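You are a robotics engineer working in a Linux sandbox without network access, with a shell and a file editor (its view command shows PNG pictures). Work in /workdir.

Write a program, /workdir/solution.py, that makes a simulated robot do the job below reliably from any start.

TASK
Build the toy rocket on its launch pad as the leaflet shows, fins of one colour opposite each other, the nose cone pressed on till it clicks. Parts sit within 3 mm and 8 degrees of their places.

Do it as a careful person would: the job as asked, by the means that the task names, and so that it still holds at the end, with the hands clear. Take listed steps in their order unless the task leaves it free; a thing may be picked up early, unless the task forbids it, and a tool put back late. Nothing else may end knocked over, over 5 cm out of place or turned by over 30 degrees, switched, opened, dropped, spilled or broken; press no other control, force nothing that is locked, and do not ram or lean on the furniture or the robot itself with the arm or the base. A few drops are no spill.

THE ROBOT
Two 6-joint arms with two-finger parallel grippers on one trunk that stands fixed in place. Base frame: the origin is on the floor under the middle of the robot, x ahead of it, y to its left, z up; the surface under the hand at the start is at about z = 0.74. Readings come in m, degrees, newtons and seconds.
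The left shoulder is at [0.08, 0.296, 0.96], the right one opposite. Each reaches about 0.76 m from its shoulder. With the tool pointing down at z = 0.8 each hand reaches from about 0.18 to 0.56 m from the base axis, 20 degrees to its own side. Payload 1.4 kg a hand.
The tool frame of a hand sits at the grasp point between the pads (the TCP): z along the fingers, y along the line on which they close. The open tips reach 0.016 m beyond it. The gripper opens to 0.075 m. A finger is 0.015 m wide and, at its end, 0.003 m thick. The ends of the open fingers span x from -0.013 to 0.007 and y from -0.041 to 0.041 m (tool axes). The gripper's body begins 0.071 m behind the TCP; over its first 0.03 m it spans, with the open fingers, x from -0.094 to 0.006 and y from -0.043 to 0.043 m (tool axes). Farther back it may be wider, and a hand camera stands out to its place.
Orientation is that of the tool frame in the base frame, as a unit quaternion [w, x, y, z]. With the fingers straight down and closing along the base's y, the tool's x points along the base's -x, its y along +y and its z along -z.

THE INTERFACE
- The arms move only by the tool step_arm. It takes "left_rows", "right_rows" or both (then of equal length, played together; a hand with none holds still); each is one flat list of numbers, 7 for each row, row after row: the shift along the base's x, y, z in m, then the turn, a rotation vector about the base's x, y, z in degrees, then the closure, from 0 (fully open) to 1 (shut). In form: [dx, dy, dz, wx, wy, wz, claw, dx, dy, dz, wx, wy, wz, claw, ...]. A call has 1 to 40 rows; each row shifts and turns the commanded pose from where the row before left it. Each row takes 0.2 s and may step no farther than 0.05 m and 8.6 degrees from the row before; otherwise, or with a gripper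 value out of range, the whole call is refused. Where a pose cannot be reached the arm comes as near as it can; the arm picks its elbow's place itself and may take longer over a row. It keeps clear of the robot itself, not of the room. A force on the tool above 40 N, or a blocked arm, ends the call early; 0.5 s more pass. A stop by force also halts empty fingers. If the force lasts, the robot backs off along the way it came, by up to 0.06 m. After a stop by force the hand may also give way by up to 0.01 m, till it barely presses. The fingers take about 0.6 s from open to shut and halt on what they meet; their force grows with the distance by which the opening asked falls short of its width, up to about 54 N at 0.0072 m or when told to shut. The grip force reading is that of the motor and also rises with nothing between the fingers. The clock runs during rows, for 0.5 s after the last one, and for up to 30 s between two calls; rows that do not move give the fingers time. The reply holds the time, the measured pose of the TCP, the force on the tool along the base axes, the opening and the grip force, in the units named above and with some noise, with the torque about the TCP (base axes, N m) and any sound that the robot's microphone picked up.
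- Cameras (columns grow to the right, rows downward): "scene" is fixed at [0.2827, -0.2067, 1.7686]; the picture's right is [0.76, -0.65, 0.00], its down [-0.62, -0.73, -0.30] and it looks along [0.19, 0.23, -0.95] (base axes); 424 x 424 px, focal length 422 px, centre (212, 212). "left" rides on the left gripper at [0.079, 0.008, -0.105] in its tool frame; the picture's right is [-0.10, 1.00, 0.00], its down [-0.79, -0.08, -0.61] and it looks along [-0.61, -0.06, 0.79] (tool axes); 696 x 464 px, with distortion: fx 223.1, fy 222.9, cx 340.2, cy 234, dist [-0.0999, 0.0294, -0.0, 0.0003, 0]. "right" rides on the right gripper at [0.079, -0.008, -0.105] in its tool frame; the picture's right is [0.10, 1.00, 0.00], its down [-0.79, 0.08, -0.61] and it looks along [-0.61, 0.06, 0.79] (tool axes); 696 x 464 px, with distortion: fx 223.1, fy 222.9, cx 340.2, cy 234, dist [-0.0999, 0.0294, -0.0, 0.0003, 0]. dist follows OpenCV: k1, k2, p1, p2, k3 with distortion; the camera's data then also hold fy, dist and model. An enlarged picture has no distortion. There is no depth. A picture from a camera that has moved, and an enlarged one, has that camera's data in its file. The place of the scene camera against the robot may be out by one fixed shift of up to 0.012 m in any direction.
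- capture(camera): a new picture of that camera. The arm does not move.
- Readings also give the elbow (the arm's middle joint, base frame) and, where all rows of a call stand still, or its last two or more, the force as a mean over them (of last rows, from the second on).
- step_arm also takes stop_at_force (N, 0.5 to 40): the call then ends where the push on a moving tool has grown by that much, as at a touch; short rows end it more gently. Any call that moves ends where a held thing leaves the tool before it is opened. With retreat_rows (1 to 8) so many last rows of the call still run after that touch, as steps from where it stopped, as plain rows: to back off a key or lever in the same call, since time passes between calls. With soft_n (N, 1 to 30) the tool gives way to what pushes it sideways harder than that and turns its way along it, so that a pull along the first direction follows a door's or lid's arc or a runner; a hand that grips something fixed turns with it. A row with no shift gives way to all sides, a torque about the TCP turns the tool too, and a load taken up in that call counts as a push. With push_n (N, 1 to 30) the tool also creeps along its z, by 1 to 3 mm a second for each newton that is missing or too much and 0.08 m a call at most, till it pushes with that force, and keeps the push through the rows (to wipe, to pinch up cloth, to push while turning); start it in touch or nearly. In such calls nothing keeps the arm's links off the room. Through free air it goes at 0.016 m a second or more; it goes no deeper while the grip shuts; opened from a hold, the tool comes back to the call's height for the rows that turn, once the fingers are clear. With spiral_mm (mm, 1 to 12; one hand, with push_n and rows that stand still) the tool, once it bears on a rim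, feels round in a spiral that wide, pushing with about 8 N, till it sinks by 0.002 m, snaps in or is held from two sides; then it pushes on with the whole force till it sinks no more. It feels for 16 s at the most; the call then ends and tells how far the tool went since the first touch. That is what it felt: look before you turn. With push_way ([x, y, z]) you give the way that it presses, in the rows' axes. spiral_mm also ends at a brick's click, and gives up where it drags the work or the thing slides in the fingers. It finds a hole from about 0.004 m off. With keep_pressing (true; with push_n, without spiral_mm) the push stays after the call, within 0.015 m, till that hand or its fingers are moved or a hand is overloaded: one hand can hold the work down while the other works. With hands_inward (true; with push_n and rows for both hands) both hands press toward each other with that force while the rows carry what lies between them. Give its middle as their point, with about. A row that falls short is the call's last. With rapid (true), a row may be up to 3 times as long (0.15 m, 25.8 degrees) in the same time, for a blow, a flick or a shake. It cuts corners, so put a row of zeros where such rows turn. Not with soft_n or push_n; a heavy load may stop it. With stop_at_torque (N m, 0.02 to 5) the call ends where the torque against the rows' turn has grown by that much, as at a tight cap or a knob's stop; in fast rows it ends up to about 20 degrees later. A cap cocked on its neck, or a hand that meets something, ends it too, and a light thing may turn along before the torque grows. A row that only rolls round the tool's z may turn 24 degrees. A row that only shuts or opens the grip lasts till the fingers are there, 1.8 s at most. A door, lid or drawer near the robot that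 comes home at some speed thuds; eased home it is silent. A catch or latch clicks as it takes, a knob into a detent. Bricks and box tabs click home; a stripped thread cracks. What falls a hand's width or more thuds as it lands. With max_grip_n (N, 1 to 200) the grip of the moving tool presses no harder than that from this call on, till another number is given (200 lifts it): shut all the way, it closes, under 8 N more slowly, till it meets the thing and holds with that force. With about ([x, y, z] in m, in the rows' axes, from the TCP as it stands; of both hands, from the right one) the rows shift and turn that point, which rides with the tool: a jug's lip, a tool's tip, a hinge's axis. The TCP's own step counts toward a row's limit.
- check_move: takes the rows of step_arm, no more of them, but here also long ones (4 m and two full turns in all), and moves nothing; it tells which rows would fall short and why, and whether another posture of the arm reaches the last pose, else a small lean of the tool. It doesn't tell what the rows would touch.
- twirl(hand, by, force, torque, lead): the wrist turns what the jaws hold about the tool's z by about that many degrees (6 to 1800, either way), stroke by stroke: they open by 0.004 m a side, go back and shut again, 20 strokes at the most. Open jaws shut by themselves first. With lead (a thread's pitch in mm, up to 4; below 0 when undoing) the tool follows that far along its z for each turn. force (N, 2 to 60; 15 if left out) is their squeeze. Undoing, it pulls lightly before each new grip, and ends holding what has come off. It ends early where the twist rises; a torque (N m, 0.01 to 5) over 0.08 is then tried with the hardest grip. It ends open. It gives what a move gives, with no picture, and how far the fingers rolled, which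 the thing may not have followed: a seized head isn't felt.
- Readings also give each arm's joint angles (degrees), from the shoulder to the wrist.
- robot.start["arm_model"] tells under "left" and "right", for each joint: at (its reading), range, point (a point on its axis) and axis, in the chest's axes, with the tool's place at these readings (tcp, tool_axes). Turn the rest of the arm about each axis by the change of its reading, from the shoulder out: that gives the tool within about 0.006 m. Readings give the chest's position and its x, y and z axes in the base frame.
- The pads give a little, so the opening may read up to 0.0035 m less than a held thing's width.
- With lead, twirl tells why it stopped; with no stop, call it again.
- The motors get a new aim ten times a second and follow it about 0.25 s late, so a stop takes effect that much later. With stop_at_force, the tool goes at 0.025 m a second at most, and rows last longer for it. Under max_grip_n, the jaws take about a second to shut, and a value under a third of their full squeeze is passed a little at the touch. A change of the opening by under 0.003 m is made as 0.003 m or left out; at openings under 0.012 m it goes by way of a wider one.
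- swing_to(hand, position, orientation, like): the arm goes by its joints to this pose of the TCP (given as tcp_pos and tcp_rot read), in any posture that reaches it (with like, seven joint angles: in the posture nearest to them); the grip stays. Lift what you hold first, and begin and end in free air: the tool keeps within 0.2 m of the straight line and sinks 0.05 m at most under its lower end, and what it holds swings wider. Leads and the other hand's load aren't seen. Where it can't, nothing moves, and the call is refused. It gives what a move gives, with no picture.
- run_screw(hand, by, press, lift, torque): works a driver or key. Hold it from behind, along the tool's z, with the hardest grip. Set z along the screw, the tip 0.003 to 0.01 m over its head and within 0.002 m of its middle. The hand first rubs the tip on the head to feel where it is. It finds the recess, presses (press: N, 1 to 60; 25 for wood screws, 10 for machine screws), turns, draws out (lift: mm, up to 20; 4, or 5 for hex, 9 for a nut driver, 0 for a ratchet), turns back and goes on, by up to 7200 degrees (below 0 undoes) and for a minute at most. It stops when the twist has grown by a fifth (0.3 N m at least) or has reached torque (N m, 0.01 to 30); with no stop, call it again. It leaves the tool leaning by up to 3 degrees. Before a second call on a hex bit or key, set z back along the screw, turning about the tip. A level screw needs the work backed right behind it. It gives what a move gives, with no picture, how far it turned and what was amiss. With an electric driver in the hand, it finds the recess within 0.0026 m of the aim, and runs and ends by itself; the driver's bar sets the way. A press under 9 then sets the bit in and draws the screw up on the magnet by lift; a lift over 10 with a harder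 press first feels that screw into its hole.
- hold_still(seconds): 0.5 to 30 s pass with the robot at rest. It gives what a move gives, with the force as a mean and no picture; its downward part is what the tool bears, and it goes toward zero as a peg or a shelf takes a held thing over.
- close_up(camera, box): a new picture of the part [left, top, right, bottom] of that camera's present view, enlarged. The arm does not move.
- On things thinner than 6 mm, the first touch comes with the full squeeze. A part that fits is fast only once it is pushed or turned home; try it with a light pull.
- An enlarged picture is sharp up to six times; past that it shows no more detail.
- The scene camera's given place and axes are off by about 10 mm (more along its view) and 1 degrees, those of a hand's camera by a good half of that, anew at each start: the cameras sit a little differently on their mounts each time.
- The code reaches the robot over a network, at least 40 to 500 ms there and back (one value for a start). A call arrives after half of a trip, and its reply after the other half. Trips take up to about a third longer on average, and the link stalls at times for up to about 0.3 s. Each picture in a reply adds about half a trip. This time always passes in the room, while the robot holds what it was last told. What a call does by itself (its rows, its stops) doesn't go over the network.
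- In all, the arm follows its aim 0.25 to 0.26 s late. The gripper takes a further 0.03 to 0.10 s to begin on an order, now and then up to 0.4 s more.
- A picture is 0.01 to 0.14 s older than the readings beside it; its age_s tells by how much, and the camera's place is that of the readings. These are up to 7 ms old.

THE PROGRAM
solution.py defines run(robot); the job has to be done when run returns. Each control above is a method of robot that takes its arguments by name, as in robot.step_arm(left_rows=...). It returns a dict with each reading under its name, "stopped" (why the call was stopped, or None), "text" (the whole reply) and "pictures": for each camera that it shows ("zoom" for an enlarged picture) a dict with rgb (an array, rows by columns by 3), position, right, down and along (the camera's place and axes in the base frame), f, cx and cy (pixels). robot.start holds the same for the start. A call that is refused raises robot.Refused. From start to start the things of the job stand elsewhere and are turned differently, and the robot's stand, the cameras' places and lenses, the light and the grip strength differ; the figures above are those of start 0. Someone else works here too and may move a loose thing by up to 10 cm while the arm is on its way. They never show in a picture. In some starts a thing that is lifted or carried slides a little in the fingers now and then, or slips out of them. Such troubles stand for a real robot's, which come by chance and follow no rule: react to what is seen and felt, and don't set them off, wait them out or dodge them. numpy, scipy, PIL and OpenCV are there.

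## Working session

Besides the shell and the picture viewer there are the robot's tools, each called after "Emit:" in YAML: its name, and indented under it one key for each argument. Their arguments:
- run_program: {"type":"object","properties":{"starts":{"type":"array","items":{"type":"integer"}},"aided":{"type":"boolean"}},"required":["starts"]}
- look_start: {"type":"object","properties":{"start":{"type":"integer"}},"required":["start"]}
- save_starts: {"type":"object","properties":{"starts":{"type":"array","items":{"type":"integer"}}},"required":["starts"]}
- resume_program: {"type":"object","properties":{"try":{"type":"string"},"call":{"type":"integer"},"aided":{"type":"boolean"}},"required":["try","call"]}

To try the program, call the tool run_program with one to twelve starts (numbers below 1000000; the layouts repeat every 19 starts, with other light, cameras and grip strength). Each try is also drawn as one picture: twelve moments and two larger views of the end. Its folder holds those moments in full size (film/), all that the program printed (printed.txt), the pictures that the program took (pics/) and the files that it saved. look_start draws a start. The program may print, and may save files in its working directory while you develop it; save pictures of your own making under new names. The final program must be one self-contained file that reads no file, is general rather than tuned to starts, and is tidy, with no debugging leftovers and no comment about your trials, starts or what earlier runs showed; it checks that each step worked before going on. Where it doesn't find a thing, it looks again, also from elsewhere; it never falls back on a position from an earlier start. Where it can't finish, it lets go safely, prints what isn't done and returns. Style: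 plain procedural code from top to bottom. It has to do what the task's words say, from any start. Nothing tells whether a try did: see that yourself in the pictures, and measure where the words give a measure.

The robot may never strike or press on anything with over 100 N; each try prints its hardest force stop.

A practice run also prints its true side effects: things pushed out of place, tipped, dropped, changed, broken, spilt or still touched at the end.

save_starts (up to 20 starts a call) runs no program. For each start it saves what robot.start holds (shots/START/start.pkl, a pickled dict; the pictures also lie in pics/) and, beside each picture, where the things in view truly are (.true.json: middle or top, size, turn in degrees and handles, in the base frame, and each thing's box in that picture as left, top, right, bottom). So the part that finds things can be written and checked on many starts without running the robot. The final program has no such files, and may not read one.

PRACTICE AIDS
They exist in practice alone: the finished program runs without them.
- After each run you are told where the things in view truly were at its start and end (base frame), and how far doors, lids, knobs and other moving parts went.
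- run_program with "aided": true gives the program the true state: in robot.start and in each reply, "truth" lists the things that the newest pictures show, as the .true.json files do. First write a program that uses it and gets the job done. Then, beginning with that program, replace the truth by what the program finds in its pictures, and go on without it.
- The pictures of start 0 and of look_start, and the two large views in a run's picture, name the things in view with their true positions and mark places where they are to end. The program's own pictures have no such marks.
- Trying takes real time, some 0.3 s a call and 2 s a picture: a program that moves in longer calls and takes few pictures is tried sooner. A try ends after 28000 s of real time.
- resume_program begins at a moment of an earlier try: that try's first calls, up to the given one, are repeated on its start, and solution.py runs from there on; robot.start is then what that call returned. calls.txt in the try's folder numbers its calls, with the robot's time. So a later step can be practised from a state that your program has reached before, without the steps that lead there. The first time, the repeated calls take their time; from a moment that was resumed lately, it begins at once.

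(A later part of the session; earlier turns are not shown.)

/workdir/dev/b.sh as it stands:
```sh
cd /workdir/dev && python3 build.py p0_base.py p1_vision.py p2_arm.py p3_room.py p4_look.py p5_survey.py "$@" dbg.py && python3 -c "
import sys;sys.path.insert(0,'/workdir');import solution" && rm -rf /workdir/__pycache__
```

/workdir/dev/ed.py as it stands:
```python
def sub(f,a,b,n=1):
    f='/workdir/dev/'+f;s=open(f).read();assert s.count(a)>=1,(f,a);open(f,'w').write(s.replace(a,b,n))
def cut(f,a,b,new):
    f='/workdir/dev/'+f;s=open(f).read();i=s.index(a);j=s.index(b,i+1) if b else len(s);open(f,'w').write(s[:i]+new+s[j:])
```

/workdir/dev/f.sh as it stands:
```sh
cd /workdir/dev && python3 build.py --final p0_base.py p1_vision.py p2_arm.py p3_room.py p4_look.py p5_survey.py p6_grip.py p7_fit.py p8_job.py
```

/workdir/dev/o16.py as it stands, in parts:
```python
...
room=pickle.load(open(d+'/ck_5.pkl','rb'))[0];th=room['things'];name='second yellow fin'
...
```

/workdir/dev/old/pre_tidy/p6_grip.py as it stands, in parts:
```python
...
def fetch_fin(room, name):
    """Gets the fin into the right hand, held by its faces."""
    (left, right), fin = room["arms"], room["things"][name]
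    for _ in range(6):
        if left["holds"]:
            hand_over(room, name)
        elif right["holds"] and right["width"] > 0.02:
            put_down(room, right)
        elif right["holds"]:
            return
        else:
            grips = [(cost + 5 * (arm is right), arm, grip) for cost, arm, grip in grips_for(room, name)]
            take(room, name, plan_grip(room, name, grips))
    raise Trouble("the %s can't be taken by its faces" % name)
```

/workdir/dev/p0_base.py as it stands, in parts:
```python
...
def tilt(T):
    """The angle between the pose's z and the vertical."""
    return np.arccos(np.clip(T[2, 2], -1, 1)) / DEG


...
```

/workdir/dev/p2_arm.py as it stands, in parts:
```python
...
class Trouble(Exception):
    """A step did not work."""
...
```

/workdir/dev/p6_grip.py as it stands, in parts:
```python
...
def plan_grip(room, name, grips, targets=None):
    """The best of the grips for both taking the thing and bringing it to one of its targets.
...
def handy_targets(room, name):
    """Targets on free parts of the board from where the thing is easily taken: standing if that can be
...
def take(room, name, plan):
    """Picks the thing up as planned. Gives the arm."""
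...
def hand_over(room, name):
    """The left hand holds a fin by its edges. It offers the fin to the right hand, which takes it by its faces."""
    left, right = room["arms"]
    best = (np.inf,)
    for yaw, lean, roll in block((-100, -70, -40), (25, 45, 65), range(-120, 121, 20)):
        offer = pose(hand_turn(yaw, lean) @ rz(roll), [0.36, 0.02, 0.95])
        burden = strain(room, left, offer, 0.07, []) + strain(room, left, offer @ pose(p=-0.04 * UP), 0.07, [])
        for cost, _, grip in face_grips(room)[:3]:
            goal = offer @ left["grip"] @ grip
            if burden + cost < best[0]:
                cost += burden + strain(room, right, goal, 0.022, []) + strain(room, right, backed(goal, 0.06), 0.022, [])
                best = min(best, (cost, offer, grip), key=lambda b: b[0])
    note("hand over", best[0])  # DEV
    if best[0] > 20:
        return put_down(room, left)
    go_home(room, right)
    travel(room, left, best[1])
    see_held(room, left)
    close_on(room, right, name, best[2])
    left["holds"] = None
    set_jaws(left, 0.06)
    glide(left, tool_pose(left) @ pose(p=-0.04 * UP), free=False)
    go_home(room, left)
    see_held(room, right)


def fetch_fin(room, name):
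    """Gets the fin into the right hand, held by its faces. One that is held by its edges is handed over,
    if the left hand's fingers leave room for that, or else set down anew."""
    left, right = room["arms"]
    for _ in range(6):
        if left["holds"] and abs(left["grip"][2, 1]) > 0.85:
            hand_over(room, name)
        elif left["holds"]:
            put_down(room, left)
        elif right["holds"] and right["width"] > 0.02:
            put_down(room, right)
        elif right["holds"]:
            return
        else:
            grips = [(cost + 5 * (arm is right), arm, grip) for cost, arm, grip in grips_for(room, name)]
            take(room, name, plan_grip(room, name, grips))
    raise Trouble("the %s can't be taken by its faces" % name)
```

```bash
cd /workdir/dev && cat p4_look.py p5_survey.py
```

```text
from p3_room import *


# ---------------------------------------------------------------- pictures and calibration

def camera_of(arm, q):
    """Where the hand's camera truly is at these joint readings."""
    return tool_pose(arm, q) @ pose(turn(arm["errors"][9:]), arm["errors"][6:9]) @ arm["mount"]


def photograph(arm, point=None, extent=0.14):
    """An enlarged picture of so many metres round the point; without a point, the whole view."""
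    lens = arm["lens"]
    full = np.array(lens["rgb"].shape[1::-1])
    middle, half = full / 2, full / 2
    if point is not None:
        p = apply(inv(camera_of(arm, arm["q"])), point)
        xy = p[:2] / max(p[2], 0.02)
        bulge = np.polyval([lens["dist"][1], lens["dist"][0], 1], min(xy @ xy, 3))
        half = half / np.clip(full[1] * size(p) / extent / lens["f"], 1, 6)
        middle = np.clip([lens["cx"], lens["cy"]] + lens["f"] * xy * bulge, half, full - half)
    box = [int(round(x)) for x in (*(middle - half), *(middle + half))]
    picture = arm["robot"].close_up(camera=arm["side"], box=box)["pictures"]["zoom"]
    arm["q"] = past_backlash(arm, solve_chain(arm, camera_pose(picture) @ inv(arm["told_mount"]), arm["q"]))
    return dict(rgb=cv2.GaussianBlur(picture["rgb"].astype(np.float32), (0, 0), 0.8), maps={}, f=picture["f"],
                c=np.array([picture["cx"], picture["cy"]]) - 0.5, arm=arm, q=arm["q"], T=camera_of(arm, arm["q"]))


def find_fingers(arm):
    """Learns from the fingers in its picture how the camera sits on the hand."""
    view = photograph(arm, apply(tool_pose(arm), [0.005, 0, 0.008]), 0.095)
    view["rgb"] *= 40 / max(np.percentile(view["rgb"].max(2), 10), 5)
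    view["T"] = arm["told_mount"]
    way = view["T"][:3, 2]
    guesses = [pose(p=way * depth) for depth in np.linspace(-0.021, 0.021, 11)]
    T, score = locate(view, fingers_shape(arm["width"]), guesses, 0.0119, (0.004, 0.15))
    note("fingers", arm["side"], score, T[:3, 3] * 1e3, turn_vector(T[:3, :3]) / DEG)  # DEV
    if score > arm["mount_score"]:
        arm["mount"], arm["mount_score"] = inv(T) @ arm["told_mount"], score


def sighting_terms(room, shape, sighting):
    """Where one sighting puts the thing, how that changes with the calibration, and how sure it is."""
    arm, q, seen, score = sighting
    camera = camera_of(arm, q)
    T = camera @ seen
    centre = apply(T, shape["middle"])
    tool, J, _ = chain(arm, q + arm["errors"][:6])
    R, zero = tool[:3, :3], np.zeros((3, 3))
    J = np.hstack([J, np.block([[R, zero], [zero, R]])])
    J[:3] += np.cross(J[3:].T, centre - tool[:3, 3]).T
    rates = np.zeros((6, 25))
    first = 12 * (arm is room["arms"][1])
    rates[:, first:first + 12] = J
    way = centre - camera[:3, 3]
    place = 0.0007 ** 2 * np.eye(3) + 0.01 ** 2 * np.outer(way, way)
    slant = (shape["wobble"] * DEG) ** 2 * (np.eye(3) + 1e6 * shape["round"] * np.outer(T[:3, 2], T[:3, 2]))
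    return T, rates, np.linalg.inv(np.block([[place, zero], [zero, slant]])) * (0.05 + ramp(score, 0.55, 0.8))


def carry_along(room):
    """Parts that are mounted go where the part under them goes."""
    for thing in room["things"].values():
        base = thing["on"] and room["things"][thing["on"][0]]
        if base and base["T"] is not None and not thing["sightings"]:
            thing["T"] = base["T"] @ thing["on"][1]


def calibrate(room):
    """Sets the errors of both arms' joints and cameras, and the board's height, so that all
    sightings of one thing agree and standing things stand level on the board."""
    arms = room["arms"]
    spread = np.array(([2.5 * DEG] * 6 + [0.0005] * 3 + [0.6 * DEG] * 3) * 2 + [0.004])
    for _ in range(4):
        x = np.r_[arms[0]["errors"], arms[1]["errors"], room["floor"] - BOARD]
        H, pull = np.diag(spread ** -2), -x / spread ** 2
        for shape, raised, sightings in room["series"]:
            terms = [sighting_terms(room, shape, s) for s in sightings]
            last = terms[-1][0]
            if tilt(last) < 12 and shape["stands"]:
                level = pose(turn_onto(last[:3, 2], UP) @ last[:3, :3], [*last[:2, 3], room["floor"] + raised])
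                rates = np.zeros((6, 25))
                rates[2, 24] = 1
                terms.append((level, rates, np.diag([0, 0, 0.0005 ** -2, (0.15 * DEG) ** -2, (0.15 * DEG) ** -2, 0])))
            offsets = np.array([np.r_[apply(T, shape["middle"]), np.cross(last[:3, 2], T[:3, 2]) if shape["round"]
                                      else gap(last, T)[3:]] for T, _, _ in terms])
            rates, trust = (np.array([term[k] for term in terms]) for k in (1, 2))
            offsets -= offsets[len(sightings) - 1]
            sure = trust
            for _ in range(3):
                mean = np.linalg.solve(sure.sum(0), np.einsum("nij,nj->i", sure, offsets))
                miss = np.einsum("ni,nij,nj->n", offsets - mean, trust, offsets - mean)
                sure = trust / (1 + miss / room["leeway"])[:, None, None]
            rates = rates - np.linalg.solve(sure.sum(0), (sure @ rates).sum(0))
            H += np.einsum("nia,nij,njb->ab", rates, sure, rates, optimize=True)
            pull -= np.einsum("nia,nij,nj->a", rates, sure, offsets - mean)
        x += np.linalg.solve(H, pull)
        arms[0]["errors"], arms[1]["errors"], room["floor"] = x[:12], x[12:24], BOARD + x[24]
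    for thing in room["things"].values():
        if thing["sightings"]:
            arm, q, seen, _ = thing["sightings"][-1]
            thing["T"] = camera_of(arm, q) @ seen
    carry_along(room)


def nearest_alike(shape, T, other):
    """Of the poses that look like T, the one that is turned most like the other."""
    angle = heading(T[:3, :3].T @ turn_onto(other[:3, 2], T[:3, 2]) @ other[:3, 0])
    return T @ pose(rz(angle - (wrapped(angle, 360 / shape["folds"]) if shape["folds"] else 0)))


def riders_of(room, thing):
    """All that is mounted on the thing, or on its riders."""
    first = [other for other in room["things"].values() if other["on"] and room["things"][other["on"][0]] is thing]
    return first + [rider for other in first for rider in riders_of(room, other)]


def record(room, thing, view, T, score):
    """Takes note that the view shows the thing at this pose."""
    shape = thing["shape"]
    if thing["T"] is not None:
        T = nearest_alike(shape, T, thing["T"])
        way = gap(thing["T"], T)
        if size(way[:3]) > room["stray"] or (not shape["round"] and size(way[3:]) > 15 * DEG):
            note("moved", way[:3] * 1e3, way[3:] / DEG)  # DEV
            thing["sightings"] = []
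    if not thing["sightings"]:
        room["series"].append((shape, thing["raised"], thing["sightings"]))
    thing["sightings"].append((view["arm"], view["q"], inv(view["T"]) @ T, score))
    for rider in riders_of(room, thing):
        rider["sightings"] = []
    calibrate(room)
    view["T"] = camera_of(view["arm"], view["q"])


def fingers_of(room):
    """The shapes and poses of both hands' fingers."""
    return [(fingers_shape(round(arm["width"], 3)), tool_pose(arm)) for arm in room["arms"]]


def hiders_of(room, name):
    """The shapes that may hide parts of the named thing."""
    thing, hiders = room["things"][name], fingers_of(room)
    if thing["T"] is not None:
        hiders += [(other["shape"], other["T"]) for other in room["things"].values()
                   if other is not thing and other["T"] is not None and size(other["T"][:3, 3] - thing["T"][:3, 3]) < 0.13
                   and not (name == "holder" and in_holder(other))]
    return hiders


def middle_of(thing):
    return apply(thing["T"], thing["shape"]["middle"])


def is_fin(thing):
    return "fin" in thing["shape"]


def in_holder(thing):
    return bool(thing["on"]) and thing["on"][0] == "holder"


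def appearance(room, name):
    """The named thing's shape. The holder is seen together with its fins."""
    fins = [fin for fin in room["things"].values() if name == "holder" and in_holder(fin)]
    return dict(room["things"][name]["shape"], cargo=[(fin_shape("yellow or blue"), fin["on"][1]) for fin in fins])


def foot_of(shape, T):
    """The height of the shape's lowest point at this pose."""
    return apply(T, shape["skin"])[:, 2].min()


def sight(room, view, name, guess, limit=0.012):
    """Where the view shows the named thing, near the guess, and how well."""
    shape, hiders, fits = appearance(room, name), hiders_of(room, name), []
    for move in [np.eye(4), *shape["decoys"]]:
        T, _ = locate(view, shape, [guess @ move], limit, (limit, 3), hiders)
        fits.append(refit(view, shape, T, (limit, 3), hiders))
        if fits[-1][1] > 0.8:
            break
    else:
        fits.append(refit(view, shape, guess, (limit, 3), hiders))
    T, score = best_fit(fits)
    T = nearest_alike(shape, T, guess)
    shown(view, shape, T, score, hiders)  # DEV
    note("  sight", name, view["arm"]["side"], np.array([f[1] for f in fits]), gap(guess, T) / [MM, MM, MM, DEG, DEG, DEG])  # DEV
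    return T, score


def spot(room, arm, name, limit=0.012, beside=None):
    """Looks for the thing where it is thought to be, the more widely the farther off it was last seen.
    Gives the view, which also takes in the thing beside it. A fin that is seen edge-on shows
    little of its distance, so it keeps its height."""
    thing, other = room["things"][name], room["things"][beside or name]
    limit = max([limit] + [0.055 * size(seen[:3, 3]) for _, _, seen, _ in thing["sightings"][-1:]])
    extent = min(0.165, 2.2 * (thing["shape"]["reach"] + limit)) + 0.8 * size(middle_of(other) - middle_of(thing))
    view = photograph(arm, (middle_of(thing) + middle_of(other)) / 2, extent)
    T, score = sight(room, view, name, thing["T"], limit)
    if score < GOOD:
        raise Trouble("the %s is not where it was" % name)
    middle = apply(T, thing["shape"]["middle"])
    way = unit(middle - view["T"][:3, 3])
    if is_fin(thing) and abs(way @ T[:3, 1]) < 0.3:
        T = shifted(T, way * np.clip((middle - middle_of(thing))[2] / max(-way[2], 0.3), -0.015, 0.015))
    record(room, thing, view, T, score)
    return view


def stands_proud(room, view, name):
    """How far the view shows a mounted part above its place; infinite if it doesn't show it there."""
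    thing, hiders = room["things"][name], hiders_of(room, name)
    T, score = best_fit(refit(view, thing["shape"], thing["T"] @ pose(p=height * UP), (0.0005, 0.7), hiders, (5, 4, 3))
                        for height in np.arange(0, 0.044, 0.0015))
    shown(view, thing["shape"], T, score, hiders)  # DEV
    note("  proud", name, score, gap(thing["T"], T) / [MM, MM, MM, DEG, DEG, DEG])  # DEV
    return (inv(thing["T"]) @ T)[2, 3] if score > 0.42 else np.inf


def resting_poses(room, shape, view, uv):
    """The ways in which the shape may rest with its coloured mark at this pixel."""
    for slant in shape["rests"] + shape["leans"]:
        standing = np.arange(0, 360 / shape["folds"] if shape["folds"] else 1, 22.5)
        for yaw in standing if abs(slant[2, 2]) > 0.99 else np.arange(0, 360, 15):
            T = pose(rz(yaw) @ slant)
            mark = apply(T, shape["mark"])
            yield shifted(T, on_level(view, uv, room["floor"] + mark[2] - foot_of(shape, T)) - mark)


def blobs(room, view, paint):
    """The middle pixels of the patches of this paint that may be parts on the table, nearest first."""
    mask = cv2.dilate((paint_share(view["rgb"], paint) > 0.5).astype(np.uint8), np.ones((5, 5)))
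    _, _, boxes, middles = cv2.connectedComponentsWithStats(mask)
    patches = []
    for box, uv in zip(boxes[1:], middles[1:]):
        point = on_level(view, uv, room["floor"] + 0.025)
        width = max(box[2:4] - 4) * apply(inv(view["T"]), point)[2] / view["f"]
        if 0.018 < width < 0.22 and box[4] > 60 and 0.17 < point[0] < room["far"] + 0.1 and abs(point[1]) < 0.65:
            patches.append((point[0], uv))
    return [uv for _, uv in sorted(patches, key=lambda patch: patch[0])]


def on_level(view, uv, height):
    """The point at this height that the pixel shows."""
    eye, way = view["T"][:3, 3], ray(view, uv)
    return eye + way * (height - eye[2]) / min(way[2], -1e-3)


def covers(view, thing, uv):
    """Whether the pixel lies on the thing."""
    hull = cv2.convexHull(project(view, apply(thing["T"], thing["shape"]["skin"])).astype(np.float32))
    return cv2.pointPolygonTest(hull, (float(uv[0]), float(uv[1])), True) > -4


def laden(room, name):
    """The named thing's appearance, with its edges hidden where parts are mounted on it."""
    thing, shape = room["things"][name], appearance(room, name)
    solids = [planes @ inv(rider["T"]) @ thing["T"] for rider in riders_of(room, thing) if not in_holder(rider)
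              for planes in rider["shape"]["solids"]]
    return dict(shape, solids=shape["solids"] + solids)


def may_rest(room, shape, T):
    """Whether a part can lie at this pose, as the parts that are drawn on the leaflet can't."""
    askew = min(abs(tilt(T) - tilt(slant)) for slant in shape["rests"])
    beyond = apply(T, shape["middle"])[0] - room["far"]
    return -0.024 < foot_of(shape, T) - room["floor"] < 0.03 and beyond < (0.05 if askew < 8 else -0.02)


def find_near(room, view, shape, point, guesses=()):
    """The best fit of a shape that rests in any way near the point."""
    guesses, hiders = [*resting_poses(room, shape, view, project(view, point)), *guesses], fingers_of(room)
    T, _ = locate(view, shape, guesses, 0.04, (0.03, 5), hiders, keep=4 + len(shape["leans"]) // 2)
    return refit(view, shape, T, (0.03, 5), hiders, (7, 5, 4, 3))


def believable(room, name, T, score, scores):
    """Whether a fit shows the named thing. It must not be a fin's twin, nor a worse fit than one elsewhere."""
    thing = room["things"][name]
    middle = apply(T, thing["shape"]["middle"])
    twin = any(other is not thing and other["T"] is not None and is_fin(other) and size(middle_of(other) - middle) < 0.02
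               and other["shape"]["paint"] == thing["shape"]["paint"] for other in room["things"].values())
    worse = name in scores and size(middle - middle_of(thing)) > room["stray"] and score < min(scores[name], 0.8)
    return score > 0.55 and may_rest(room, thing["shape"], T) and not twin and not worse


def search(room, arm, names, scores):
    """Looks over the arm's whole view for the named things. The scores keep how well each has been seen."""
    wide, things, seen = photograph(arm), room["things"], {}
    room["wide"].append(wide)
    for paint in dict.fromkeys(things[name]["shape"]["sign"] for name in names):
        patches, zooms = blobs(room, wide, paint), 0
        while patches and zooms < 4:
            wanted = [name for name in names if seen.get(name, 0) < SURE and things[name]["shape"]["sign"] == paint]
            if not wanted:
                break
            wide["T"] = camera_of(arm, wide["q"])
            known = {name: thing for name, thing in things.items() if thing["T"] is not None}
            uv = patches.pop(np.argmin([sum(covers(wide, thing, uv) * (-3 if name in wanted else 1)
                                            for name, thing in known.items()) for uv in patches]))
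            if any(covers(wide, known[name], uv) for name in seen):
                continue
            point, reach = on_level(wide, uv, room["floor"] + 0.025), max(things[name]["shape"]["reach"] for name in wanted)
            view, fits = photograph(arm, point, 0.035 + 2.2 * reach), []
            zooms += 1
            for name in wanted:
                T, score = find_near(room, view, laden(room, name), point, [things[name]["T"]] * (name in known))
                shown(view, laden(room, name), T, score)  # DEV
                note("search", name, arm["side"], point, score, T[:3, 3], tilt(T), foot_of(things[name]["shape"], T))  # DEV
                if believable(room, name, T, score, scores):
                    fits.append((score, name, T))
            if fits:
                score, name, T = max(fits, key=lambda f: f[0])
                record(room, things[name], view, T, score)
                seen[name], scores[name] = score, max(score, scores.get(name, 0))


def viewing_pose(arm, point, yaw, lean, distance, above=22):
    """The tool's pose from which its camera sees the point, so many degrees above the picture's middle."""
    R = hand_turn(yaw, lean)
    way = R @ arm["mount"][:3, :3] @ rx(above) @ UP
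    return pose(R, point - distance * way - R @ arm["mount"][:3, 3])


def look_from(room, arm, point, yaw, lean, distance):
    """Takes the camera to look at the point, from as near to this heading, lean and distance as it can."""
    changes = block((0, -12, 12, -25, 25, -45, 45), (0, -8, 8, -16, 16, -28), (0, 0.02, 0.04, 0.07, 0.11))
    for aside, more_lean, farther in sorted(changes, key=lambda change: np.abs(change) @ [1 / 15, 1 / 10, 1 / 0.03]):
        T = viewing_pose(arm, point, yaw + aside, lean + more_lean, distance + farther)
        q = posture(arm, T)
        if q is not None and clearance(room, arm, q, load=load_of(room, arm)) > 0.02:
            note("look from", arm["side"], aside, more_lean, farther)  # DEV
            return travel(room, arm, T)
    raise Trouble("no place to look from")
from p4_look import *


# ---------------------------------------------------------------- finding the parts

FINS = ["first yellow fin", "second yellow fin", "first blue fin", "second blue fin"]
HOLDER_PLACES = [pose(rz(180), [0.024, y, 0.004]) for y in (0.054, 0.018, -0.018, -0.054)]


def new_thing(shape, on=None):
    """on: the part that it is mounted on and its pose there; raised: its height over the board."""
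    return dict(shape=shape, T=None, sightings=[], on=on, raised=0.0)


def new_room(robot):
    """floor: the board's height; far: how far ahead the way is free of the leaflet; series: the sightings of each
    thing while it stood still; stray: the shift from which a thing counts as moved; leeway: how much a sighting
    may disagree; doubt: how many tries of this step have failed after the first."""
    things = dict(pad=new_thing(pad_shape()), hub=new_thing(hub_shape()), holder=new_thing(holder_shape()),
                  tube=new_thing(tube_shape()), cone=new_thing(cone_shape()))
    for name, place in zip(FINS, HOLDER_PLACES):
        things[name] = new_thing(fin_shape(name.split()[1]), ("holder", place))
    left, right = new_arm(robot, "left"), new_arm(robot, "right")
    left["other"], right["other"] = right, left
    return dict(arms=[left, right], things=things, floor=BOARD, far=0.62,
                series=[], wide=[], stray=0.07, leeway=400, doubt=0, dice=np.random.default_rng(0))


def lookouts(arm):
    """Poses from which the hand's camera looks over the table."""
    s = side_of(arm)
    places = [(0.27, 0.17, 1.03, -25, 20), (0.27, 0.36, 1.02, 5, 26), (0.33, 0.16, 0.98, -75, 14), (0.36, 0.12, 1.0, -5, 30),
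              (0.24, 0.22, 0.96, -30, 0), (0.4, 0.3, 1.02, -60, 35), (0.3, 0.42, 1.0, 40, 20)]
    return [pose(hand_turn(s * yaw, lean), [x, s * y, z]) for x, y, z, yaw, lean in places]


def look_round(room, names, again=((), ())):
    """Searches for the named things from one lookout after another, till each has been seen well. From its
    first three, each arm also looks at those listed for it, even when they have been."""
    scores = {}
    for numbers in ((0, 1, 2), (3, 4, 5, 6)):
        for arm, own in zip(room["arms"], again):
            for number in numbers:
                wanted = list(dict.fromkeys([name for name in names if scores.get(name, 0) < SURE] + list(own) * (number < 3)))
                if wanted:
                    travel(room, arm, lookouts(arm)[number])
                    if arm["mount_score"] < 0.65 and not arm["holds"]:
                        find_fingers(arm)
                    search(room, arm, wanted, scores)
            go_home(room, arm)
    missing = [name for name in names if name not in scores]
    if missing:
        raise Trouble("can't find the " + " or the ".join(missing))


def survey(room):
    """Finds all parts that are not in the hands. The first time, it also calibrates the arms by them."""
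    things = room["things"]
    for arm in sorted(room["arms"], key=lambda arm: -side_of(arm) * tool_pose(arm)[1, 3]):
        go_home(room, arm)
    for thing in things.values():
        thing["sightings"] = []
    names = [name for name, thing in things.items() if not (thing["on"] or is_fin(thing) or holding(room, name))]
    if "board" in room:
        look_round(room, names)
    else:
        look_round(room, names, (names, ["hub", "holder", "pad"]))
        room["stray"], room["leeway"] = 0.02, 20
        calibrate(room)
        room["board"] = board_outline(room)
        note("board", room["board"].min(0), room["board"].max(0))  # DEV
    room["wide"] = []
    reaches = [apply(thing["T"], thing["shape"]["skin"])[:, 0].max() for thing in loose_things(room)]
    room["far"] = 0.02 + max(room["board"][:, 0].max(), *reaches)
    versus(room)  # DEV


def board_outline(room):
    """The corners of the green board."""
    grid = np.stack(np.meshgrid(np.arange(0.1, 0.75, 0.004), np.arange(-0.6, 0.6, 0.004), [room["floor"]]), -1)[:, :, 0]
    votes = 0
    for view in room["wide"]:
        view["T"] = camera_of(view["arm"], view["q"])
        uv, share = project(view, grid).astype(np.float32), paint_share(view["rgb"], "green").astype(np.float32)
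        votes = votes + cv2.remap(share, uv[..., 0], uv[..., 1], cv2.INTER_LINEAR)
    green = cv2.morphologyEx((votes > 1.2).astype(np.uint8), cv2.MORPH_OPEN, np.ones((5, 5)))
    _, labels, boxes, _ = cv2.connectedComponentsWithStats(green)
    points = grid[labels == 1 + boxes[1:, 4].argmax()][:, :2]
    return cv2.boxPoints(cv2.minAreaRect(points.astype(np.float32)))


def size_up(room, name):
    """A loose fin may lean on something, and one view can mistake how. This fits it to two close views."""
    fin = room["things"][name]
    shape, point, views, starts = fin["shape"], middle_of(fin), [], [fin["T"]]
    arm = room["arms"][int(point[1] < 0.04)]
    go_home(room, arm["other"])
    for aside in (35, -35):
        look_from(room, arm, point, bearing(arm, point) + aside, 10, 0.22)
        views.append(photograph(arm, point, 0.14))
        T, _ = find_near(room, views[-1], shape, point, [fin["T"]])
        way = unit(apply(T, shape["middle"]) - views[-1]["T"][:3, 3])
        starts += [shifted(T, depth * way) for depth in np.arange(-0.02, 0.021, 0.005)]
    T, score = best_fit(fit(views, shape, start, (0.01, 5)) for start in starts)
    for view in views: shown(view, shape, T, score)  # DEV
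    note("size up", name, score, apply(T, shape["middle"]), tilt(T), heading(T[:3, 0]), gap(fin["T"], T) / [MM, MM, MM, DEG, DEG, DEG])  # DEV
    if score > 0.4:
        fin["sightings"] = []
        record(room, fin, views[-1], T, score)


def find_fins(room):
    """Looks which fin stands in each place of the holder, and searches the table for the rest."""
    arm, things, holder = room["arms"][1], room["things"], room["things"]["holder"]
    names = [name for name in FINS if name not in rocket_parts(room) and not holding(room, name)]
    places = list(HOLDER_PLACES)
    for aside in (45, -40):
        if not names:
            return
        go_home(room, room["arms"][0])
        look_from(room, arm, middle_of(holder) + 0.015 * UP, aside, 10, 0.22)
        view = photograph(arm, middle_of(holder), 0.165)
        T, score = sight(room, view, "holder", holder["T"], 0.02)
        if score > GOOD:
            record(room, holder, view, T, score)
        for place in list(places):
            hiders = [(holder["shape"], holder["T"])]
            hiders += [(fin_shape("blue"), holder["T"] @ other) for other in HOLDER_PLACES if other is not place]
            fits = [(locate(view, things[name]["shape"], [holder["T"] @ place], 0.006, (0.002, 2), hiders)[1], name)
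                    for name in names]
            score, name = max(fits, key=lambda f: f[0], default=(0, None))
            note("fin", name, np.array([f[0] for f in fits]))  # DEV
            if score > 0.45:
                things[name].update(on=("holder", place), sightings=[])
                names, places = [n for n in names if n != name], [p for p in places if p is not place]
        for name in names:
            things[name].update(on=None, T=None, sightings=[])
        carry_along(room)
    go_home(room, arm)
    look_round(room, names)
    for name in names:
        size_up(room, name)
```

```bash
cd /workdir/dev && cat o16.py x_drop.py x_put.py s.sh l.sh
```

```text
import sys,glob,pickle,builtins,time
builtins.note=lambda *a:print('   ',*a);builtins.shown=lambda *a:None
from p8_job import *
import p5_survey as P5
np.set_printoptions(precision=3,suppress=True,linewidth=200)
d='/workdir/runs/030_start225';V=pickle.load(open(d+'/dbg.pkl','rb'))['views'];F=sorted(glob.glob(d+'/pics/*_zoom.png'))
room=pickle.load(open(d+'/ck_5.pkl','rb'))[0];th=room['things'];name='second yellow fin'
for n,t in th.items():t['shape']=fin_shape(t['shape']['paint']) if is_fin(t) else globals()[n+'_shape']()
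for a in room['arms']:a['q']=posture(a,home_pose(a))
def view(n):
    v=V[n-1];return dict(rgb=cv2.GaussianBlur(cv2.imread(F[n-1])[...,::-1].astype(np.float32),(0,0),.8),maps={},f=v['f'],c=v['c'],T=v['T'],arm=room['arms'][1],q=v['q'])
P5.go_home=P5.look_from=lambda *a:None
P5.record=lambda room,t,v,T,s:t.update(T=T)
for pair in((98,99),(116,117)):
    Q=[view(n) for n in pair];P5.photograph=lambda *a:Q.pop(0)
    th[name].update(on=None,T=pose(rz(185)@rx(40),[.33,-.2,.75]));t=time.time();size_up(room,name);print(time.time()-t)
def show(tag):
    g=[(c+5*(a is room['arms'][1]),a,G) for c,a,G in grips_for(room,name)]
    print(tag)
    for sub in([x for x in g if abs(x[2][1,1])>.9],[x for x in g if abs(x[2][1,1])<.5]):
        if sub:
            c,a,G=plan_grip(room,name,sub)
            if a and abs(G[1,1])<.5:
                c,T=best_target(room,a,name,G,handy_targets(room,name));print('    -> target',c,T is not None and (T[:3,3],tilt(T),heading(T[:3,0])))
builtins.note=lambda *a:print('   ',*a) if a[0]=='plan' else None
show('as found')
H=th['holder']['T']
for k in(0,2):
  for ang in(-50,-25,25,50,75):
    th[name]['T']=H@HOLDER_PLACES[k]@pose(rx(ang),[0,0,.003 if abs(ang)<60 else .009]);show('%d %d'%(k,ang))
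_thread=thread
DROPS=[0,None,1,None]
def thread(room,arm,base,*a):
    k=DROPS.pop(0) if DROPS else None
    if k is not None and base=='hub' and 'fin' in arm['holds']:
        if k==0:
            c=(middle_of(room['things']['holder'])+middle_of(room['things']['pad']))/2
            carry(room,arm,pose(held_pose(arm)[:3,:3],[c[0]-0.03,c[1],room['floor']+0.06]))
        set_jaws(arm,0.03);set_jaws(arm,0)
        raise Trouble('test drop')
    return _thread(room,arm,base,*a)
_thread=thread
PUTS=[1,0,1]
def thread(room,arm,base,*a):
    if PUTS and PUTS.pop(0) and 'fin' in arm['holds']:
        put_down(room,arm)
        raise Trouble('test put')
    return _thread(room,arm,base,*a)
# usage: s.sh RUNPREFIX : summary of each start
for d in /workdir/runs/$1_start*; do echo "== ${d##*/}: $(grep -c CHECKPOINT $d/out.txt) steps, $(grep END $d/out.txt | cut -c1-40), downs $(grep DOWN $d/out.txt | awk '{printf "%s ", $3=="first"||$3=="second"?"f":substr($3,1,1)}')"; grep "TROUBLE\|Error\|out of reach" $d/out.txt | cut -c1-${W:-125} | head -${N:-9}; done
# usage: l.sh RUN from to [grep -v pattern]
awk -F'[][|]' -v a=$2 -v b=$3 '$2>=a && $2<=b' /workdir/runs/$1/out.txt | grep -v "${4:-^$}" | sed 's/  */ /g; s/\[ /[/g' | cut -c1-${W:-150}
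```

```bash
cd /workdir/dev && cat > /tmp/e.py <<'EOF'
from ed import *
sub('p6_grip.py','''    left, right = room["arms"]
    for _ in range(6):
        if left["holds"] and abs''','''    (left, right), fin = room["arms"], room["things"][name]
    for _ in range(8):
        if left["holds"] and abs''')
sub('p6_grip.py','''            take(room, name, plan_grip(room, name, grips))
    raise Trouble("the %s can't be taken by its faces" % name)''','''            targets = None if fin["on"] or tilt(fin["T"]) > 65 else handy_targets(room, name)
            take(room, name, plan_grip(room, name, grips, targets))
    raise Trouble("the %s can't be taken by its faces" % name)''')
sub('o16.py','''            c,a,G=plan_grip(room,name,sub)''','''            t=time.time();c,a,G=plan_grip(room,name,sub,None if tilt(th[name]['T'])>65 else handy_targets(room,name));print('    t',round(time.time()-t,1))''')
EOF
PYTHONPATH=. python3 /tmp/e.py && time python3 o16.py 2>&1 | tail -70
```

```text
    size up second yellow fin 0.7544038353272094 [ 0.306 -0.207  0.775] 53.8510457854088 176.21697823812576 [ -2.487  10.179  10.283  93.76    4.67  -10.641]
8.559889316558838
    size up second yellow fin 0.7444598413168345 [ 0.305 -0.207  0.776] 54.08359587270107 176.1558612173963 [ -2.632  10.186  10.602  93.989   4.709 -10.785]
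7.4096760749816895
as found
    plan second yellow fin 46.13671733076818 right [ 0.177  0.786 -0.593] [33.  0. 32.]
    t 0.3
    plan second yellow fin 28.072027614272283 right [-0.079  0.093 -0.993] [22.941 -8.859 19.453]
    t 1.6
    -> target 7.360706916413019 (array([ 0.416, -0.144,  0.748]), np.float64(0.0), np.float64(-135.0))
0 -50
    plan second yellow fin 47.99660031757995 right [ 0.24  0.73 -0.64] [33.  0. 32.]
    t 0.3
    plan second yellow fin 28.012703972209643 right [ 0.017  0.258 -0.966] [22.098 -8.372 20.134]
    t 1.7
    -> target 5.261952390092111 (array([ 0.421, -0.154,  0.748]), np.float64(8.537736462515939e-07), np.float64(-165.0))
0 -25
    plan second yellow fin 45.07647300057673 right [ 0.205  0.391 -0.897] [33.  0. 32.]
    t 0.3
    plan second yellow fin 20.61988441635589 left [-0.034 -0.257 -0.966] [22.098 -4.573 23.004]
    t 0.7
    -> target 3.1425766092403067 (array([ 0.419, -0.149,  0.748]), np.float64(0.0), np.float64(-149.99999999999997))
0 25
    plan second yellow fin 10.58931897036166 right [ 0.243 -0.437 -0.866] [30.5  0.  32. ]
    t 0.3
    plan second yellow fin 24.65030667667705 right [-0.     0.088 -0.996] [22.098  4.724 22.933]
    t 2.3
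    -> target 3.7167627975726267 (array([ 0.421, -0.154,  0.748]), np.float64(8.537736462515939e-07), np.float64(-165.0))
0 50
    plan second yellow fin inf
    t 0.3
    plan second yellow fin 25.316094370185567 right [-0.017 -0.086 -0.996] [22.098  8.48  20.006]
    t 2.4
    -> target 4.035611478791624 (array([ 0.421, -0.154,  0.748]), np.float64(8.537736462515939e-07), np.float64(-165.0))
0 75
    plan second yellow fin 4.491962306829575 left [-0.017 -0.086 -0.996] [22.098 10.646 15.766]
    t 0.2
    -> target 13.918062059330344 (array([0.42 , 0.298, 0.752]), np.float64(90.0), np.float64(-120.00000000000001))
2 -50
    plan second yellow fin inf
    t 0.3
    plan second yellow fin 28.01281664813087 right [ 0.017  0.258 -0.966] [22.098 -8.372 20.134]
    t 2.2
    -> target 5.2619523900920875 (array([ 0.421, -0.154,  0.748]), np.float64(8.537736462515939e-07), np.float64(-165.0))
2 -25
    plan second yellow fin 45.82494860719174 right [ 0.205  0.391 -0.897] [33.  0. 32.]
    t 0.4
    plan second yellow fin 22.042481254730347 left [-0.049 -0.42  -0.906] [22.098 -4.573 23.004]
    t 1.0
    -> target 3.571248258771032 (array([ 0.421, -0.154,  0.748]), np.float64(8.537736462515939e-07), np.float64(-165.0))
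2 25
    plan second yellow fin 44.32357570439204 right [ 0.124 -0.437 -0.891] [33.  0. 32.]
    t 0.3
    plan second yellow fin 25.11000531731213 right [-0.     0.088 -0.996] [22.098  4.724 22.933]
    t 1.5
    -> target 3.7167627975726267 (array([ 0.421, -0.154,  0.748]), np.float64(8.537736462515939e-07), np.float64(-165.0))
2 50
    plan second yellow fin 45.69587494352933 right [ 0.214 -0.762 -0.612] [30.5  0.  32. ]
    t 0.3
    plan second yellow fin 25.775820292807563 right [-0.017 -0.086 -0.996] [22.098  8.48  20.006]
    t 1.7
    -> target 4.03561147879167 (array([ 0.421, -0.154,  0.748]), np.float64(8.537736462515939e-07), np.float64(-165.0))
2 75
    plan second yellow fin 6.349597507855107 left [-0.049 -0.42  -0.906] [22.098 10.646 10.766]
    t 0.2
    -> target 28.913101689909787 (array([ 0.43 , -0.152,  0.752]), np.float64(90.0), np.float64(-120.00000000000001))
real	0m38.224s
user	0m37.555s
sys	0m0.117s
```

```bash
cd /workdir/dev && cat p2_arm.py p3_room.py | grep -v "# DEV"
```

```text
from p1_vision import *


# ---------------------------------------------------------------- the arms

JOINTS = [0, 1, 3, 4, 5, 6]
STIFFNESS = np.array([80, 80, 80, 10, 10, 10.0])  # N m per radian
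SLACK = np.array([0.45, 1.05, 1.0, 1.0, 0.65, 0.6]) * DEG  # how far friction makes a joint trail its aim
BACKLASH = np.array([0.12, 0.04, 0.03, 0.04, 0.07, 0.03]) * DEG  # how far its reading runs ahead of it


class Trouble(Exception):
    """A step did not work."""


def hand_turn(yaw, lean):
    """The tool pointing down, then leaning its tips towards the heading yaw."""
    return rz(yaw) @ ry(-lean) @ np.diag([-1.0, 1.0, -1.0])


def read_pose(reply, side):
    w, x, y, z = reply[side + "_tcp_rot"]
    return pose(Rotation.from_quat([x, y, z, w]).as_matrix(), reply[side + "_tcp_pos"])


def camera_pose(picture):
    return pose(squared_up(np.c_[picture["right"], picture["down"], picture["along"]]), picture["position"])


def new_arm(robot, side):
    """q: the joints' readings; aim: what they were last told; errors: of the six readings and of the camera's
    mount; slack: how far to aim ahead, for each way of each joint; lift: the weight that it carries."""
    start = robot.start
    model, lens = start["arm_model"][side], start["pictures"][side]
    chest = pose(squared_up(np.array(start["chest axes"]).T), start["chest position"])
    tool = chest @ pose(squared_up(np.array(model["tool_axes"]).T), model["tcp"])
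    mount = inv(read_pose(start, side)) @ camera_pose(lens)
    at, limits, points, axes = (np.array([model[key][j] for j in JOINTS], float) for key in ("at", "range", "point", "axis"))
    arm = dict(robot=robot, side=side, at=at * DEG, limits=limits * DEG, points=apply(chest, points),
               axes=unit(axes @ chest[:3, :3].T), tool=tool, lens=lens, told_mount=mount, mount=mount, mount_score=0.4,
               errors=np.zeros(12), slack=np.array([-SLACK, SLACK]), claw=0.0, holds=None, lift=0.0,
               clicked=False, adrift=False)
    arm["q"] = arm["aim"] = read_joints(arm, start)
    take_reading(arm, start)
    return arm


def chain(arm, q):
    """The tool's pose at these joint angles, its rates of motion, and the joints' places."""
    T, points, axes = np.eye(4), np.zeros((6, 3)), np.zeros((6, 3))
    for j, (point, axis) in enumerate(zip(arm["points"], arm["axes"])):
        points[j], axes[j] = T[:3, :3] @ point + T[:3, 3], T[:3, :3] @ axis
        R = turn(axis * (q[j] - arm["at"][j]))
        T = T @ pose(R, point - R @ point)
    T = T @ arm["tool"]
    return T, np.vstack([np.cross(axes, T[:3, 3] - points).T, axes.T]), points


def solve_chain(arm, goal, q):
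    """Joint angles near q that reach the goal, or None."""
    weight = np.array([1, 1, 1, 0.2, 0.2, 0.2])
    for _ in range(25):
        T, J, _ = chain(arm, q)
        miss, J = gap(T, goal) * weight, J * weight[:, None]
        if size(miss) < 2e-6:
            return q
        step = np.linalg.solve(J.T @ J + 1e-5 * np.eye(6), J.T @ miss)
        q = q + step * min(1, 0.5 / np.abs(step).max())
    return None


def tool_pose(arm, q=None):
    """Where the tool truly is at these joint readings."""
    return chain(arm, (arm["q"] if q is None else q) + arm["errors"][:6])[0]


def joints_for(arm, goal, near=None):
    """The joint readings that truly put the tool at the goal, or None."""
    q = solve_chain(arm, goal, (arm["q"] if near is None else near) + arm["errors"][:6])
    return None if q is None else q - arm["errors"][:6]


def joint_room(arm, q):
    """Degrees to the nearest joint limit, or to the stretched or folded elbow."""
    joints = chain(arm, q)[2]
    bend = np.arccos(unit(joints[2] - joints[1]) @ unit(joints[3] - joints[2])) / DEG
    return min(np.min(q - arm["limits"][:, 0]) / DEG, np.min(arm["limits"][:, 1] - q) / DEG, bend - 25, 160 - q[2] / DEG)


def read_joints(arm, reply):
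    """The joint readings, made finer with the tool's pose."""
    q = np.array(reply[arm["side"] + "_joint angles"])[JOINTS] * DEG
    T, J, _ = chain(arm, q)
    weight = np.repeat([1 / 5e-5, 1 / 7e-4], 3)
    J, miss = J * weight[:, None], gap(T, read_pose(reply, arm["side"])) * weight
    return q + np.linalg.solve(J.T @ J + np.eye(6) / 6e-4 ** 2, J.T @ miss)


def past_backlash(arm, read):
    """Where the joints are, given what their motors read."""
    lead = arm["aim"] - read - arm["slack"].mean(0)
    resting = np.clip(arm["q"], read - BACKLASH, read + BACKLASH)
    return np.where(np.abs(lead) > SLACK / 2, read - np.sign(lead) * BACKLASH, resting)


def take_reading(arm, reply):
    arm["q"] = past_backlash(arm, read_joints(arm, reply))
    arm["width"] = reply[arm["side"] + "_gripper_width"]
    arm["clicked"] |= any(sound in reply.get("text", "") for sound in ("heard: snap", "heard: click"))


def play(arm, aims, **options):
    """Commands these joint angles, one row each."""
    rows, last = [], chain(arm, arm["aim"])[0]
    for aim in aims:
        T = chain(arm, aim)[0]
        step = gap(last, T) / [1, 1, 1, DEG, DEG, DEG]
        count = int(max(size(step[:3]) / 0.049, size(step[3:]) / 8.5)) + 1
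        rows += [[*(step / count), arm["claw"]]] * count
        last = T
    arm["aim"] = aims[-1]
    for first in range(0, len(rows), 40):
        flat = [float(x) for row in rows[first:first + 40] for x in row]
        reply = arm["robot"].step_arm(**{arm["side"] + "_rows": flat}, **options)
        take_reading(arm, reply)
        if reply["stopped"] or "out of reach" in reply["text"]:
            for halted in (arm, arm["other"]) if reply["stopped"] else (arm,):
                halted.update(aim=read_joints(halted, reply), slack=np.array([-SLACK, SLACK]), adrift=True)
            raise Trouble("the %s arm was %s" % (arm["side"], reply["stopped"] or "at the end of its reach"))


def pushing(arm, q, force, point=None):
    """How far the joints have to be aimed ahead to press with this force at the point."""
    T, J, _ = chain(arm, q + arm["errors"][:6])
    lever = np.zeros(3) if point is None else point - T[:3, 3]
    return J.T @ np.r_[force, np.cross(lever, force)] / STIFFNESS


def follow(arm, path, rest=1, free=True):
    """Takes the joints along the path. Each is aimed ahead by the slack that its friction needs;
    where the way is free, what is left over at the end teaches the slack."""
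    aims, last, lead, run = [], arm["q"], arm["slack"].mean(0), np.zeros(6)
    for q in path:
        step = np.where(np.abs(q - last) > 0.06 * DEG, q - last, 0)
        lead = np.select([step > 0, step < 0], arm["slack"][::-1], lead)
        run = np.where(run * step < 0, 0, run) + step
        last = last + step
        aims.append(last + lead + pushing(arm, last, UP * arm["lift"]))
    play(arm, aims + aims[-1:] * rest)
    if free:
        taught = np.array([run < -0.8 * DEG, run > 0.8 * DEG])
        left_over = np.clip(last - arm["q"], -1.5 * DEG, 1.5 * DEG)
        arm["slack"] = np.clip(arm["slack"] + 0.3 * taught * left_over, -2.4 * DEG, 2.4 * DEG)


def eased(count):
    """Shares of a way, up to 1, that start and end gently."""
    return (1 - np.cos(np.arange(1, count + 1) / count * np.pi)) / 2


def joint_line(start, end, pace=4):
    return [start + s * (end - start) for s in eased(int(np.abs(end - start).max() / DEG / pace) + 3)]


def tool_line(arm, start, goal, pace=0.012):
    """Joint angles that take the tool straight from those at the start to the goal, or None."""
    T, path = tool_pose(arm, start), [start]
    way, least = gap(T, goal), min(2, joint_room(arm, start) - 0.1)
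    for s in eased(int(max(size(way[:3]), 0.2 * size(way[3:])) / pace) + 3):
        path.append(joints_for(arm, pose(turn(s * way[3:]) @ T[:3, :3], T[:3, 3] + s * way[:3]), path[-1]))
        if path[-1] is None or joint_room(arm, path[-1]) < least:
            return None
    return path[1:]


def glide(arm, goal, pace=0.012, free=True):
    """Takes the tool straight to the goal."""
    path = tool_line(arm, arm["q"], goal, pace)
    if path is None:
        raise Trouble("a place is out of the %s arm's reach" % arm["side"])
    follow(arm, path, free=free)


def settle(arm, goal, within=0.0012, tries=5, free=True):
    """Glides to the goal and corrects what the friction leaves, aiming farther where a joint sticks."""
    glide(arm, goal, free=free)
    usual = arm["slack"]
    for _ in range(tries):
        if size(gap(tool_pose(arm), goal)[:3]) < within:
            break
        q = joints_for(arm, goal)
        way = np.sign(q - arm["q"]) * (np.abs(q - arm["q"]) > 0.15 * DEG)
        follow(arm, [np.where(way, q, arm["q"])], free=False)
        more = arm["slack"] - usual + 0.6 * np.array([way < 0, way > 0]) * (q - arm["q"])
        arm["slack"] = usual + np.clip(more, -DEG, DEG)
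    arm["slack"] = usual


def aim_anew(arm):
    """After a stop, the commanded pose is only roughly known. This tells it to the robot outright."""
    T = chain(arm, arm["aim"])[0]
    orientation, like = np.roll(Rotation.from_matrix(T[:3, :3]).as_quat(), 1), np.insert(arm["aim"] / DEG, 2, 0)
    arm["adrift"] = False
    take_reading(arm, arm["robot"].swing_to(hand=arm["side"], position=T[:3, 3].tolist(),
                                            orientation=orientation.tolist(), like=like.tolist()))


def set_jaws(arm, opening, force=30):
    arm["claw"] = float(np.clip(1 - opening / 0.075, 0, 1))
    play(arm, [arm["aim"]] * (7 if opening == 0 else 3), max_grip_n=force)


def relax(arm):
    """Takes all strain off the joints."""
    play(arm, [arm["q"] + arm["slack"].mean(0) + pushing(arm, arm["q"], UP * arm["lift"])])
from p2_arm import *


# ---------------------------------------------------------------- keeping clear

@lru_cache(maxsize=None)
def hand_balls(opening):
    """Balls (x, y, z, radius) in the tool's axes that cover the hand."""
    levels = np.array([(16, -6, 3), (1, -19, 5.5), (-12, -27, 8), (-35, -42, 18), (-50, -90, 32), (-72, -92, 34)], float)
    balls = [(79, 0, -105, 26), (40, 0, -125, 16), (-44, 0, -110, 42), (-44, 0, -150, 40), (-85, 0, -190, 36)]
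    balls += [(x, y, -88, 16) for x in (-80, -44, -8) for y in (-45, 0, 45)]
    for z in (16, 9, 1, -6, -12, -20, -28, -35, -43, -50, -61, -72):
        back, thick = (np.interp(-z, -levels[:, 0], levels[:, k]) for k in (1, 2))
        balls += [(x, s * (opening / MM / 2 + t), z, 0) for s in (-1, 1) for t in (0, thick)
                  for x in np.linspace(5.5, back, 2 + int(-back / 15))]
    return np.array(balls) * MM


def arm_balls(arm, q, opening):
    """Balls that cover the hand and, as the last eight, the forearm and the wrist."""
    T, _, joints = chain(arm, q + arm["errors"][:6])
    hand = hand_balls(round(opening, 3))
    links = [joints[j] + s * (joints[j + 1] - joints[j]) for j in (2, 3) for s in (0.25, 0.5, 0.75, 1)]
    return np.vstack([np.c_[apply(T, hand[:, :3]), hand[:, 3]], np.c_[links, np.full(8, 0.045)]])


def deck_room(balls):
    """The room between the balls and the deck that the arms stand on."""
    return np.min(np.maximum(balls[:, 0] - 0.155, balls[:, 2] - 0.9) - balls[:, 3])


def body_room(arm, q, opening):
    """The room between the hand and the robot's body. The robot goes by its readings for that."""
    balls = arm_balls(arm, q - arm["errors"][:6], opening)[:-8]
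    return min(deck_room(balls), np.min(np.linalg.norm(balls[:, :3] - chain(arm, q)[2][1], axis=1) - balls[:, 3]) - 0.055)


def distance_to(thing, balls):
    """About how far the nearest of the balls is from the thing."""
    shape, points = thing["shape"], apply(inv(thing["T"]), balls[:, :3])
    rough = np.linalg.norm(points - shape["middle"], axis=1) - shape["reach"] - balls[:, 3]
    near = rough < 0.04
    if not near.any():
        return rough.min()
    return min(((points[near] @ planes[:, :3].T + planes[:, 3]).max(1) - balls[near, 3]).min() for planes in shape["solids"])


def holding(room, name):
    """The arm that holds the named thing, if any."""
    return next((arm for arm in room["arms"] if arm["holds"] == name), None)


def loose_things(room, but=()):
    """The things whose places are known and that no hand holds."""
    return [thing for name, thing in room["things"].items()
            if thing["T"] is not None and name not in but and not holding(room, name)]


def rocket_parts(room):
    """The pad and all that is mounted on it."""
    return ["pad"] + [name for name, thing in room["things"].items() if thing["on"] and thing["on"][0] != "holder"]


def clearance(room, arm, q, opening=None, load=None, but=(), floor=None, alone=False):
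    """The least room round the arm, and round its load (shape, pose in the tool), at these joint angles.
    Room over the floor counts double, as its height is well known."""
    opening = arm["width"] if opening is None else opening
    balls = arm_balls(arm, q, opening)
    floor = room["floor"] if floor is None else floor
    least = min(body_room(arm, q, opening), 2 * (np.min(balls[:, 2] - balls[:, 3]) - floor))
    if load is not None:
        skin = apply(tool_pose(arm, q) @ load[1], load[0]["skin"])
        balls = np.vstack([balls, np.c_[skin, np.zeros(len(skin))]])
    x, _, z, r = balls.T
    leaflet = room["far"] + 0.25 * (z - room["floor"]) - x - r
    if not alone:
        other = arm["other"]
        theirs = arm_balls(other, other["q"], other["width"])[::-1]
        theirs = theirs[(theirs[:, 3] > 0) | (np.arange(len(theirs)) % 4 == 0)]
        least = min(least, np.min(cdist(balls[:, :3], theirs[:, :3]) - r[:, None] - theirs[:, 3]) - 0.012)
    return min(least, deck_room(balls), leaflet.min(), *(distance_to(thing, balls) for thing in loose_things(room, but)))


def posture(arm, goal):
    """The joint readings for this tool pose in the arm's usual posture, or None."""
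    way = goal[:3, 3] - arm["points"][0]
    if size(apply(goal, [-0.044, 0, -0.19]) - arm["points"][1]) > 0.62:
        return None
    guess = np.array([heading(way) * arm["axes"][0, 2], 20, 90, 45, 90, 0]) * DEG
    ahead = chain(arm, guess)[0]
    twist = (turn_onto(ahead[:3, 2], goal[:3, 2]) @ ahead[:3, :3]).T @ goal[:3, :3]
    guess[5] = heading(twist[:, 0]) * DEG * np.sign(chain(arm, guess)[1][3:, 5] @ ahead[:3, 2])
    q = joints_for(arm, goal, guess)
    return q if q is not None and joint_room(arm, q) > 3 and body_room(arm, q, 0.03) > 0 else None


def load_of(room, arm):
    return (room["things"][arm["holds"]]["shape"], arm["grip"]) if arm["holds"] else None


def travel(room, arm, goal):
    """Goes to the goal by the joints, over whatever stands in the way."""
    end = posture(arm, goal)
    if end is None:
        raise Trouble("a place is out of the %s arm's reach" % arm["side"])
    load, here, routes = load_of(room, arm), tool_pose(arm), []
    first, last = (clearance(room, arm, q, load=load) for q in (arm["q"], end))
    enough = min(0.02, min(first, last) - 0.2 * abs(min(first, last)))
    for height in (0, 0.88, 0.92, 0.96, 1.0, None):
        if height is None:
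            stops = [posture(arm, T) for T in (shifted(here, [0, 0, 0.04]), home_pose(arm), shifted(goal, [0, 0, 0.04]))]
        else:
            stops = [posture(arm, shifted(T, UP * (height - T[2, 3]))) for T in (here, goal) if T[2, 3] < height - 0.01]
        stops = [arm["q"]] + [q for q in stops if q is not None] + [end]
        path = [q for a, b in zip(stops, stops[1:]) for q in joint_line(a, b)]
        routes.append((min(clearance(room, arm, q, load=load) for q in path), path))
        if routes[-1][0] >= enough:
            break
    least, path = max(routes, key=lambda route: route[0])
    if least < min(first, 0) - 0.012:
        raise Trouble("the %s arm's way is blocked" % arm["side"])
    follow(arm, path)


def side_of(arm):
    """1 for the left arm, -1 for the right one."""
    return np.sign(arm["points"][0, 1])


def home_pose(arm):
    return pose(hand_turn(0, 25), [0.29, 0.36 * side_of(arm), 1.02])


def go_home(room, arm):
    """Takes the hand up and to its own side, out of the way."""
    if size(gap(tool_pose(arm), home_pose(arm))[:3]) > 0.03:
        travel(room, arm, home_pose(arm))
    if arm["adrift"]:
        aim_anew(arm)


def bearing(arm, point):
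    """The heading from the shoulder to the point."""
    return heading(point - arm["points"][0])
```

```bash
cd /workdir/dev && grep -n "^RESUME" dbg.py && sh b.sh p6_grip.py p7_fit.py p8_job.py && wc /workdir/solution.py
```

```text
72:RESUME=None
  2330  14673 113415 /workdir/solution.py
```

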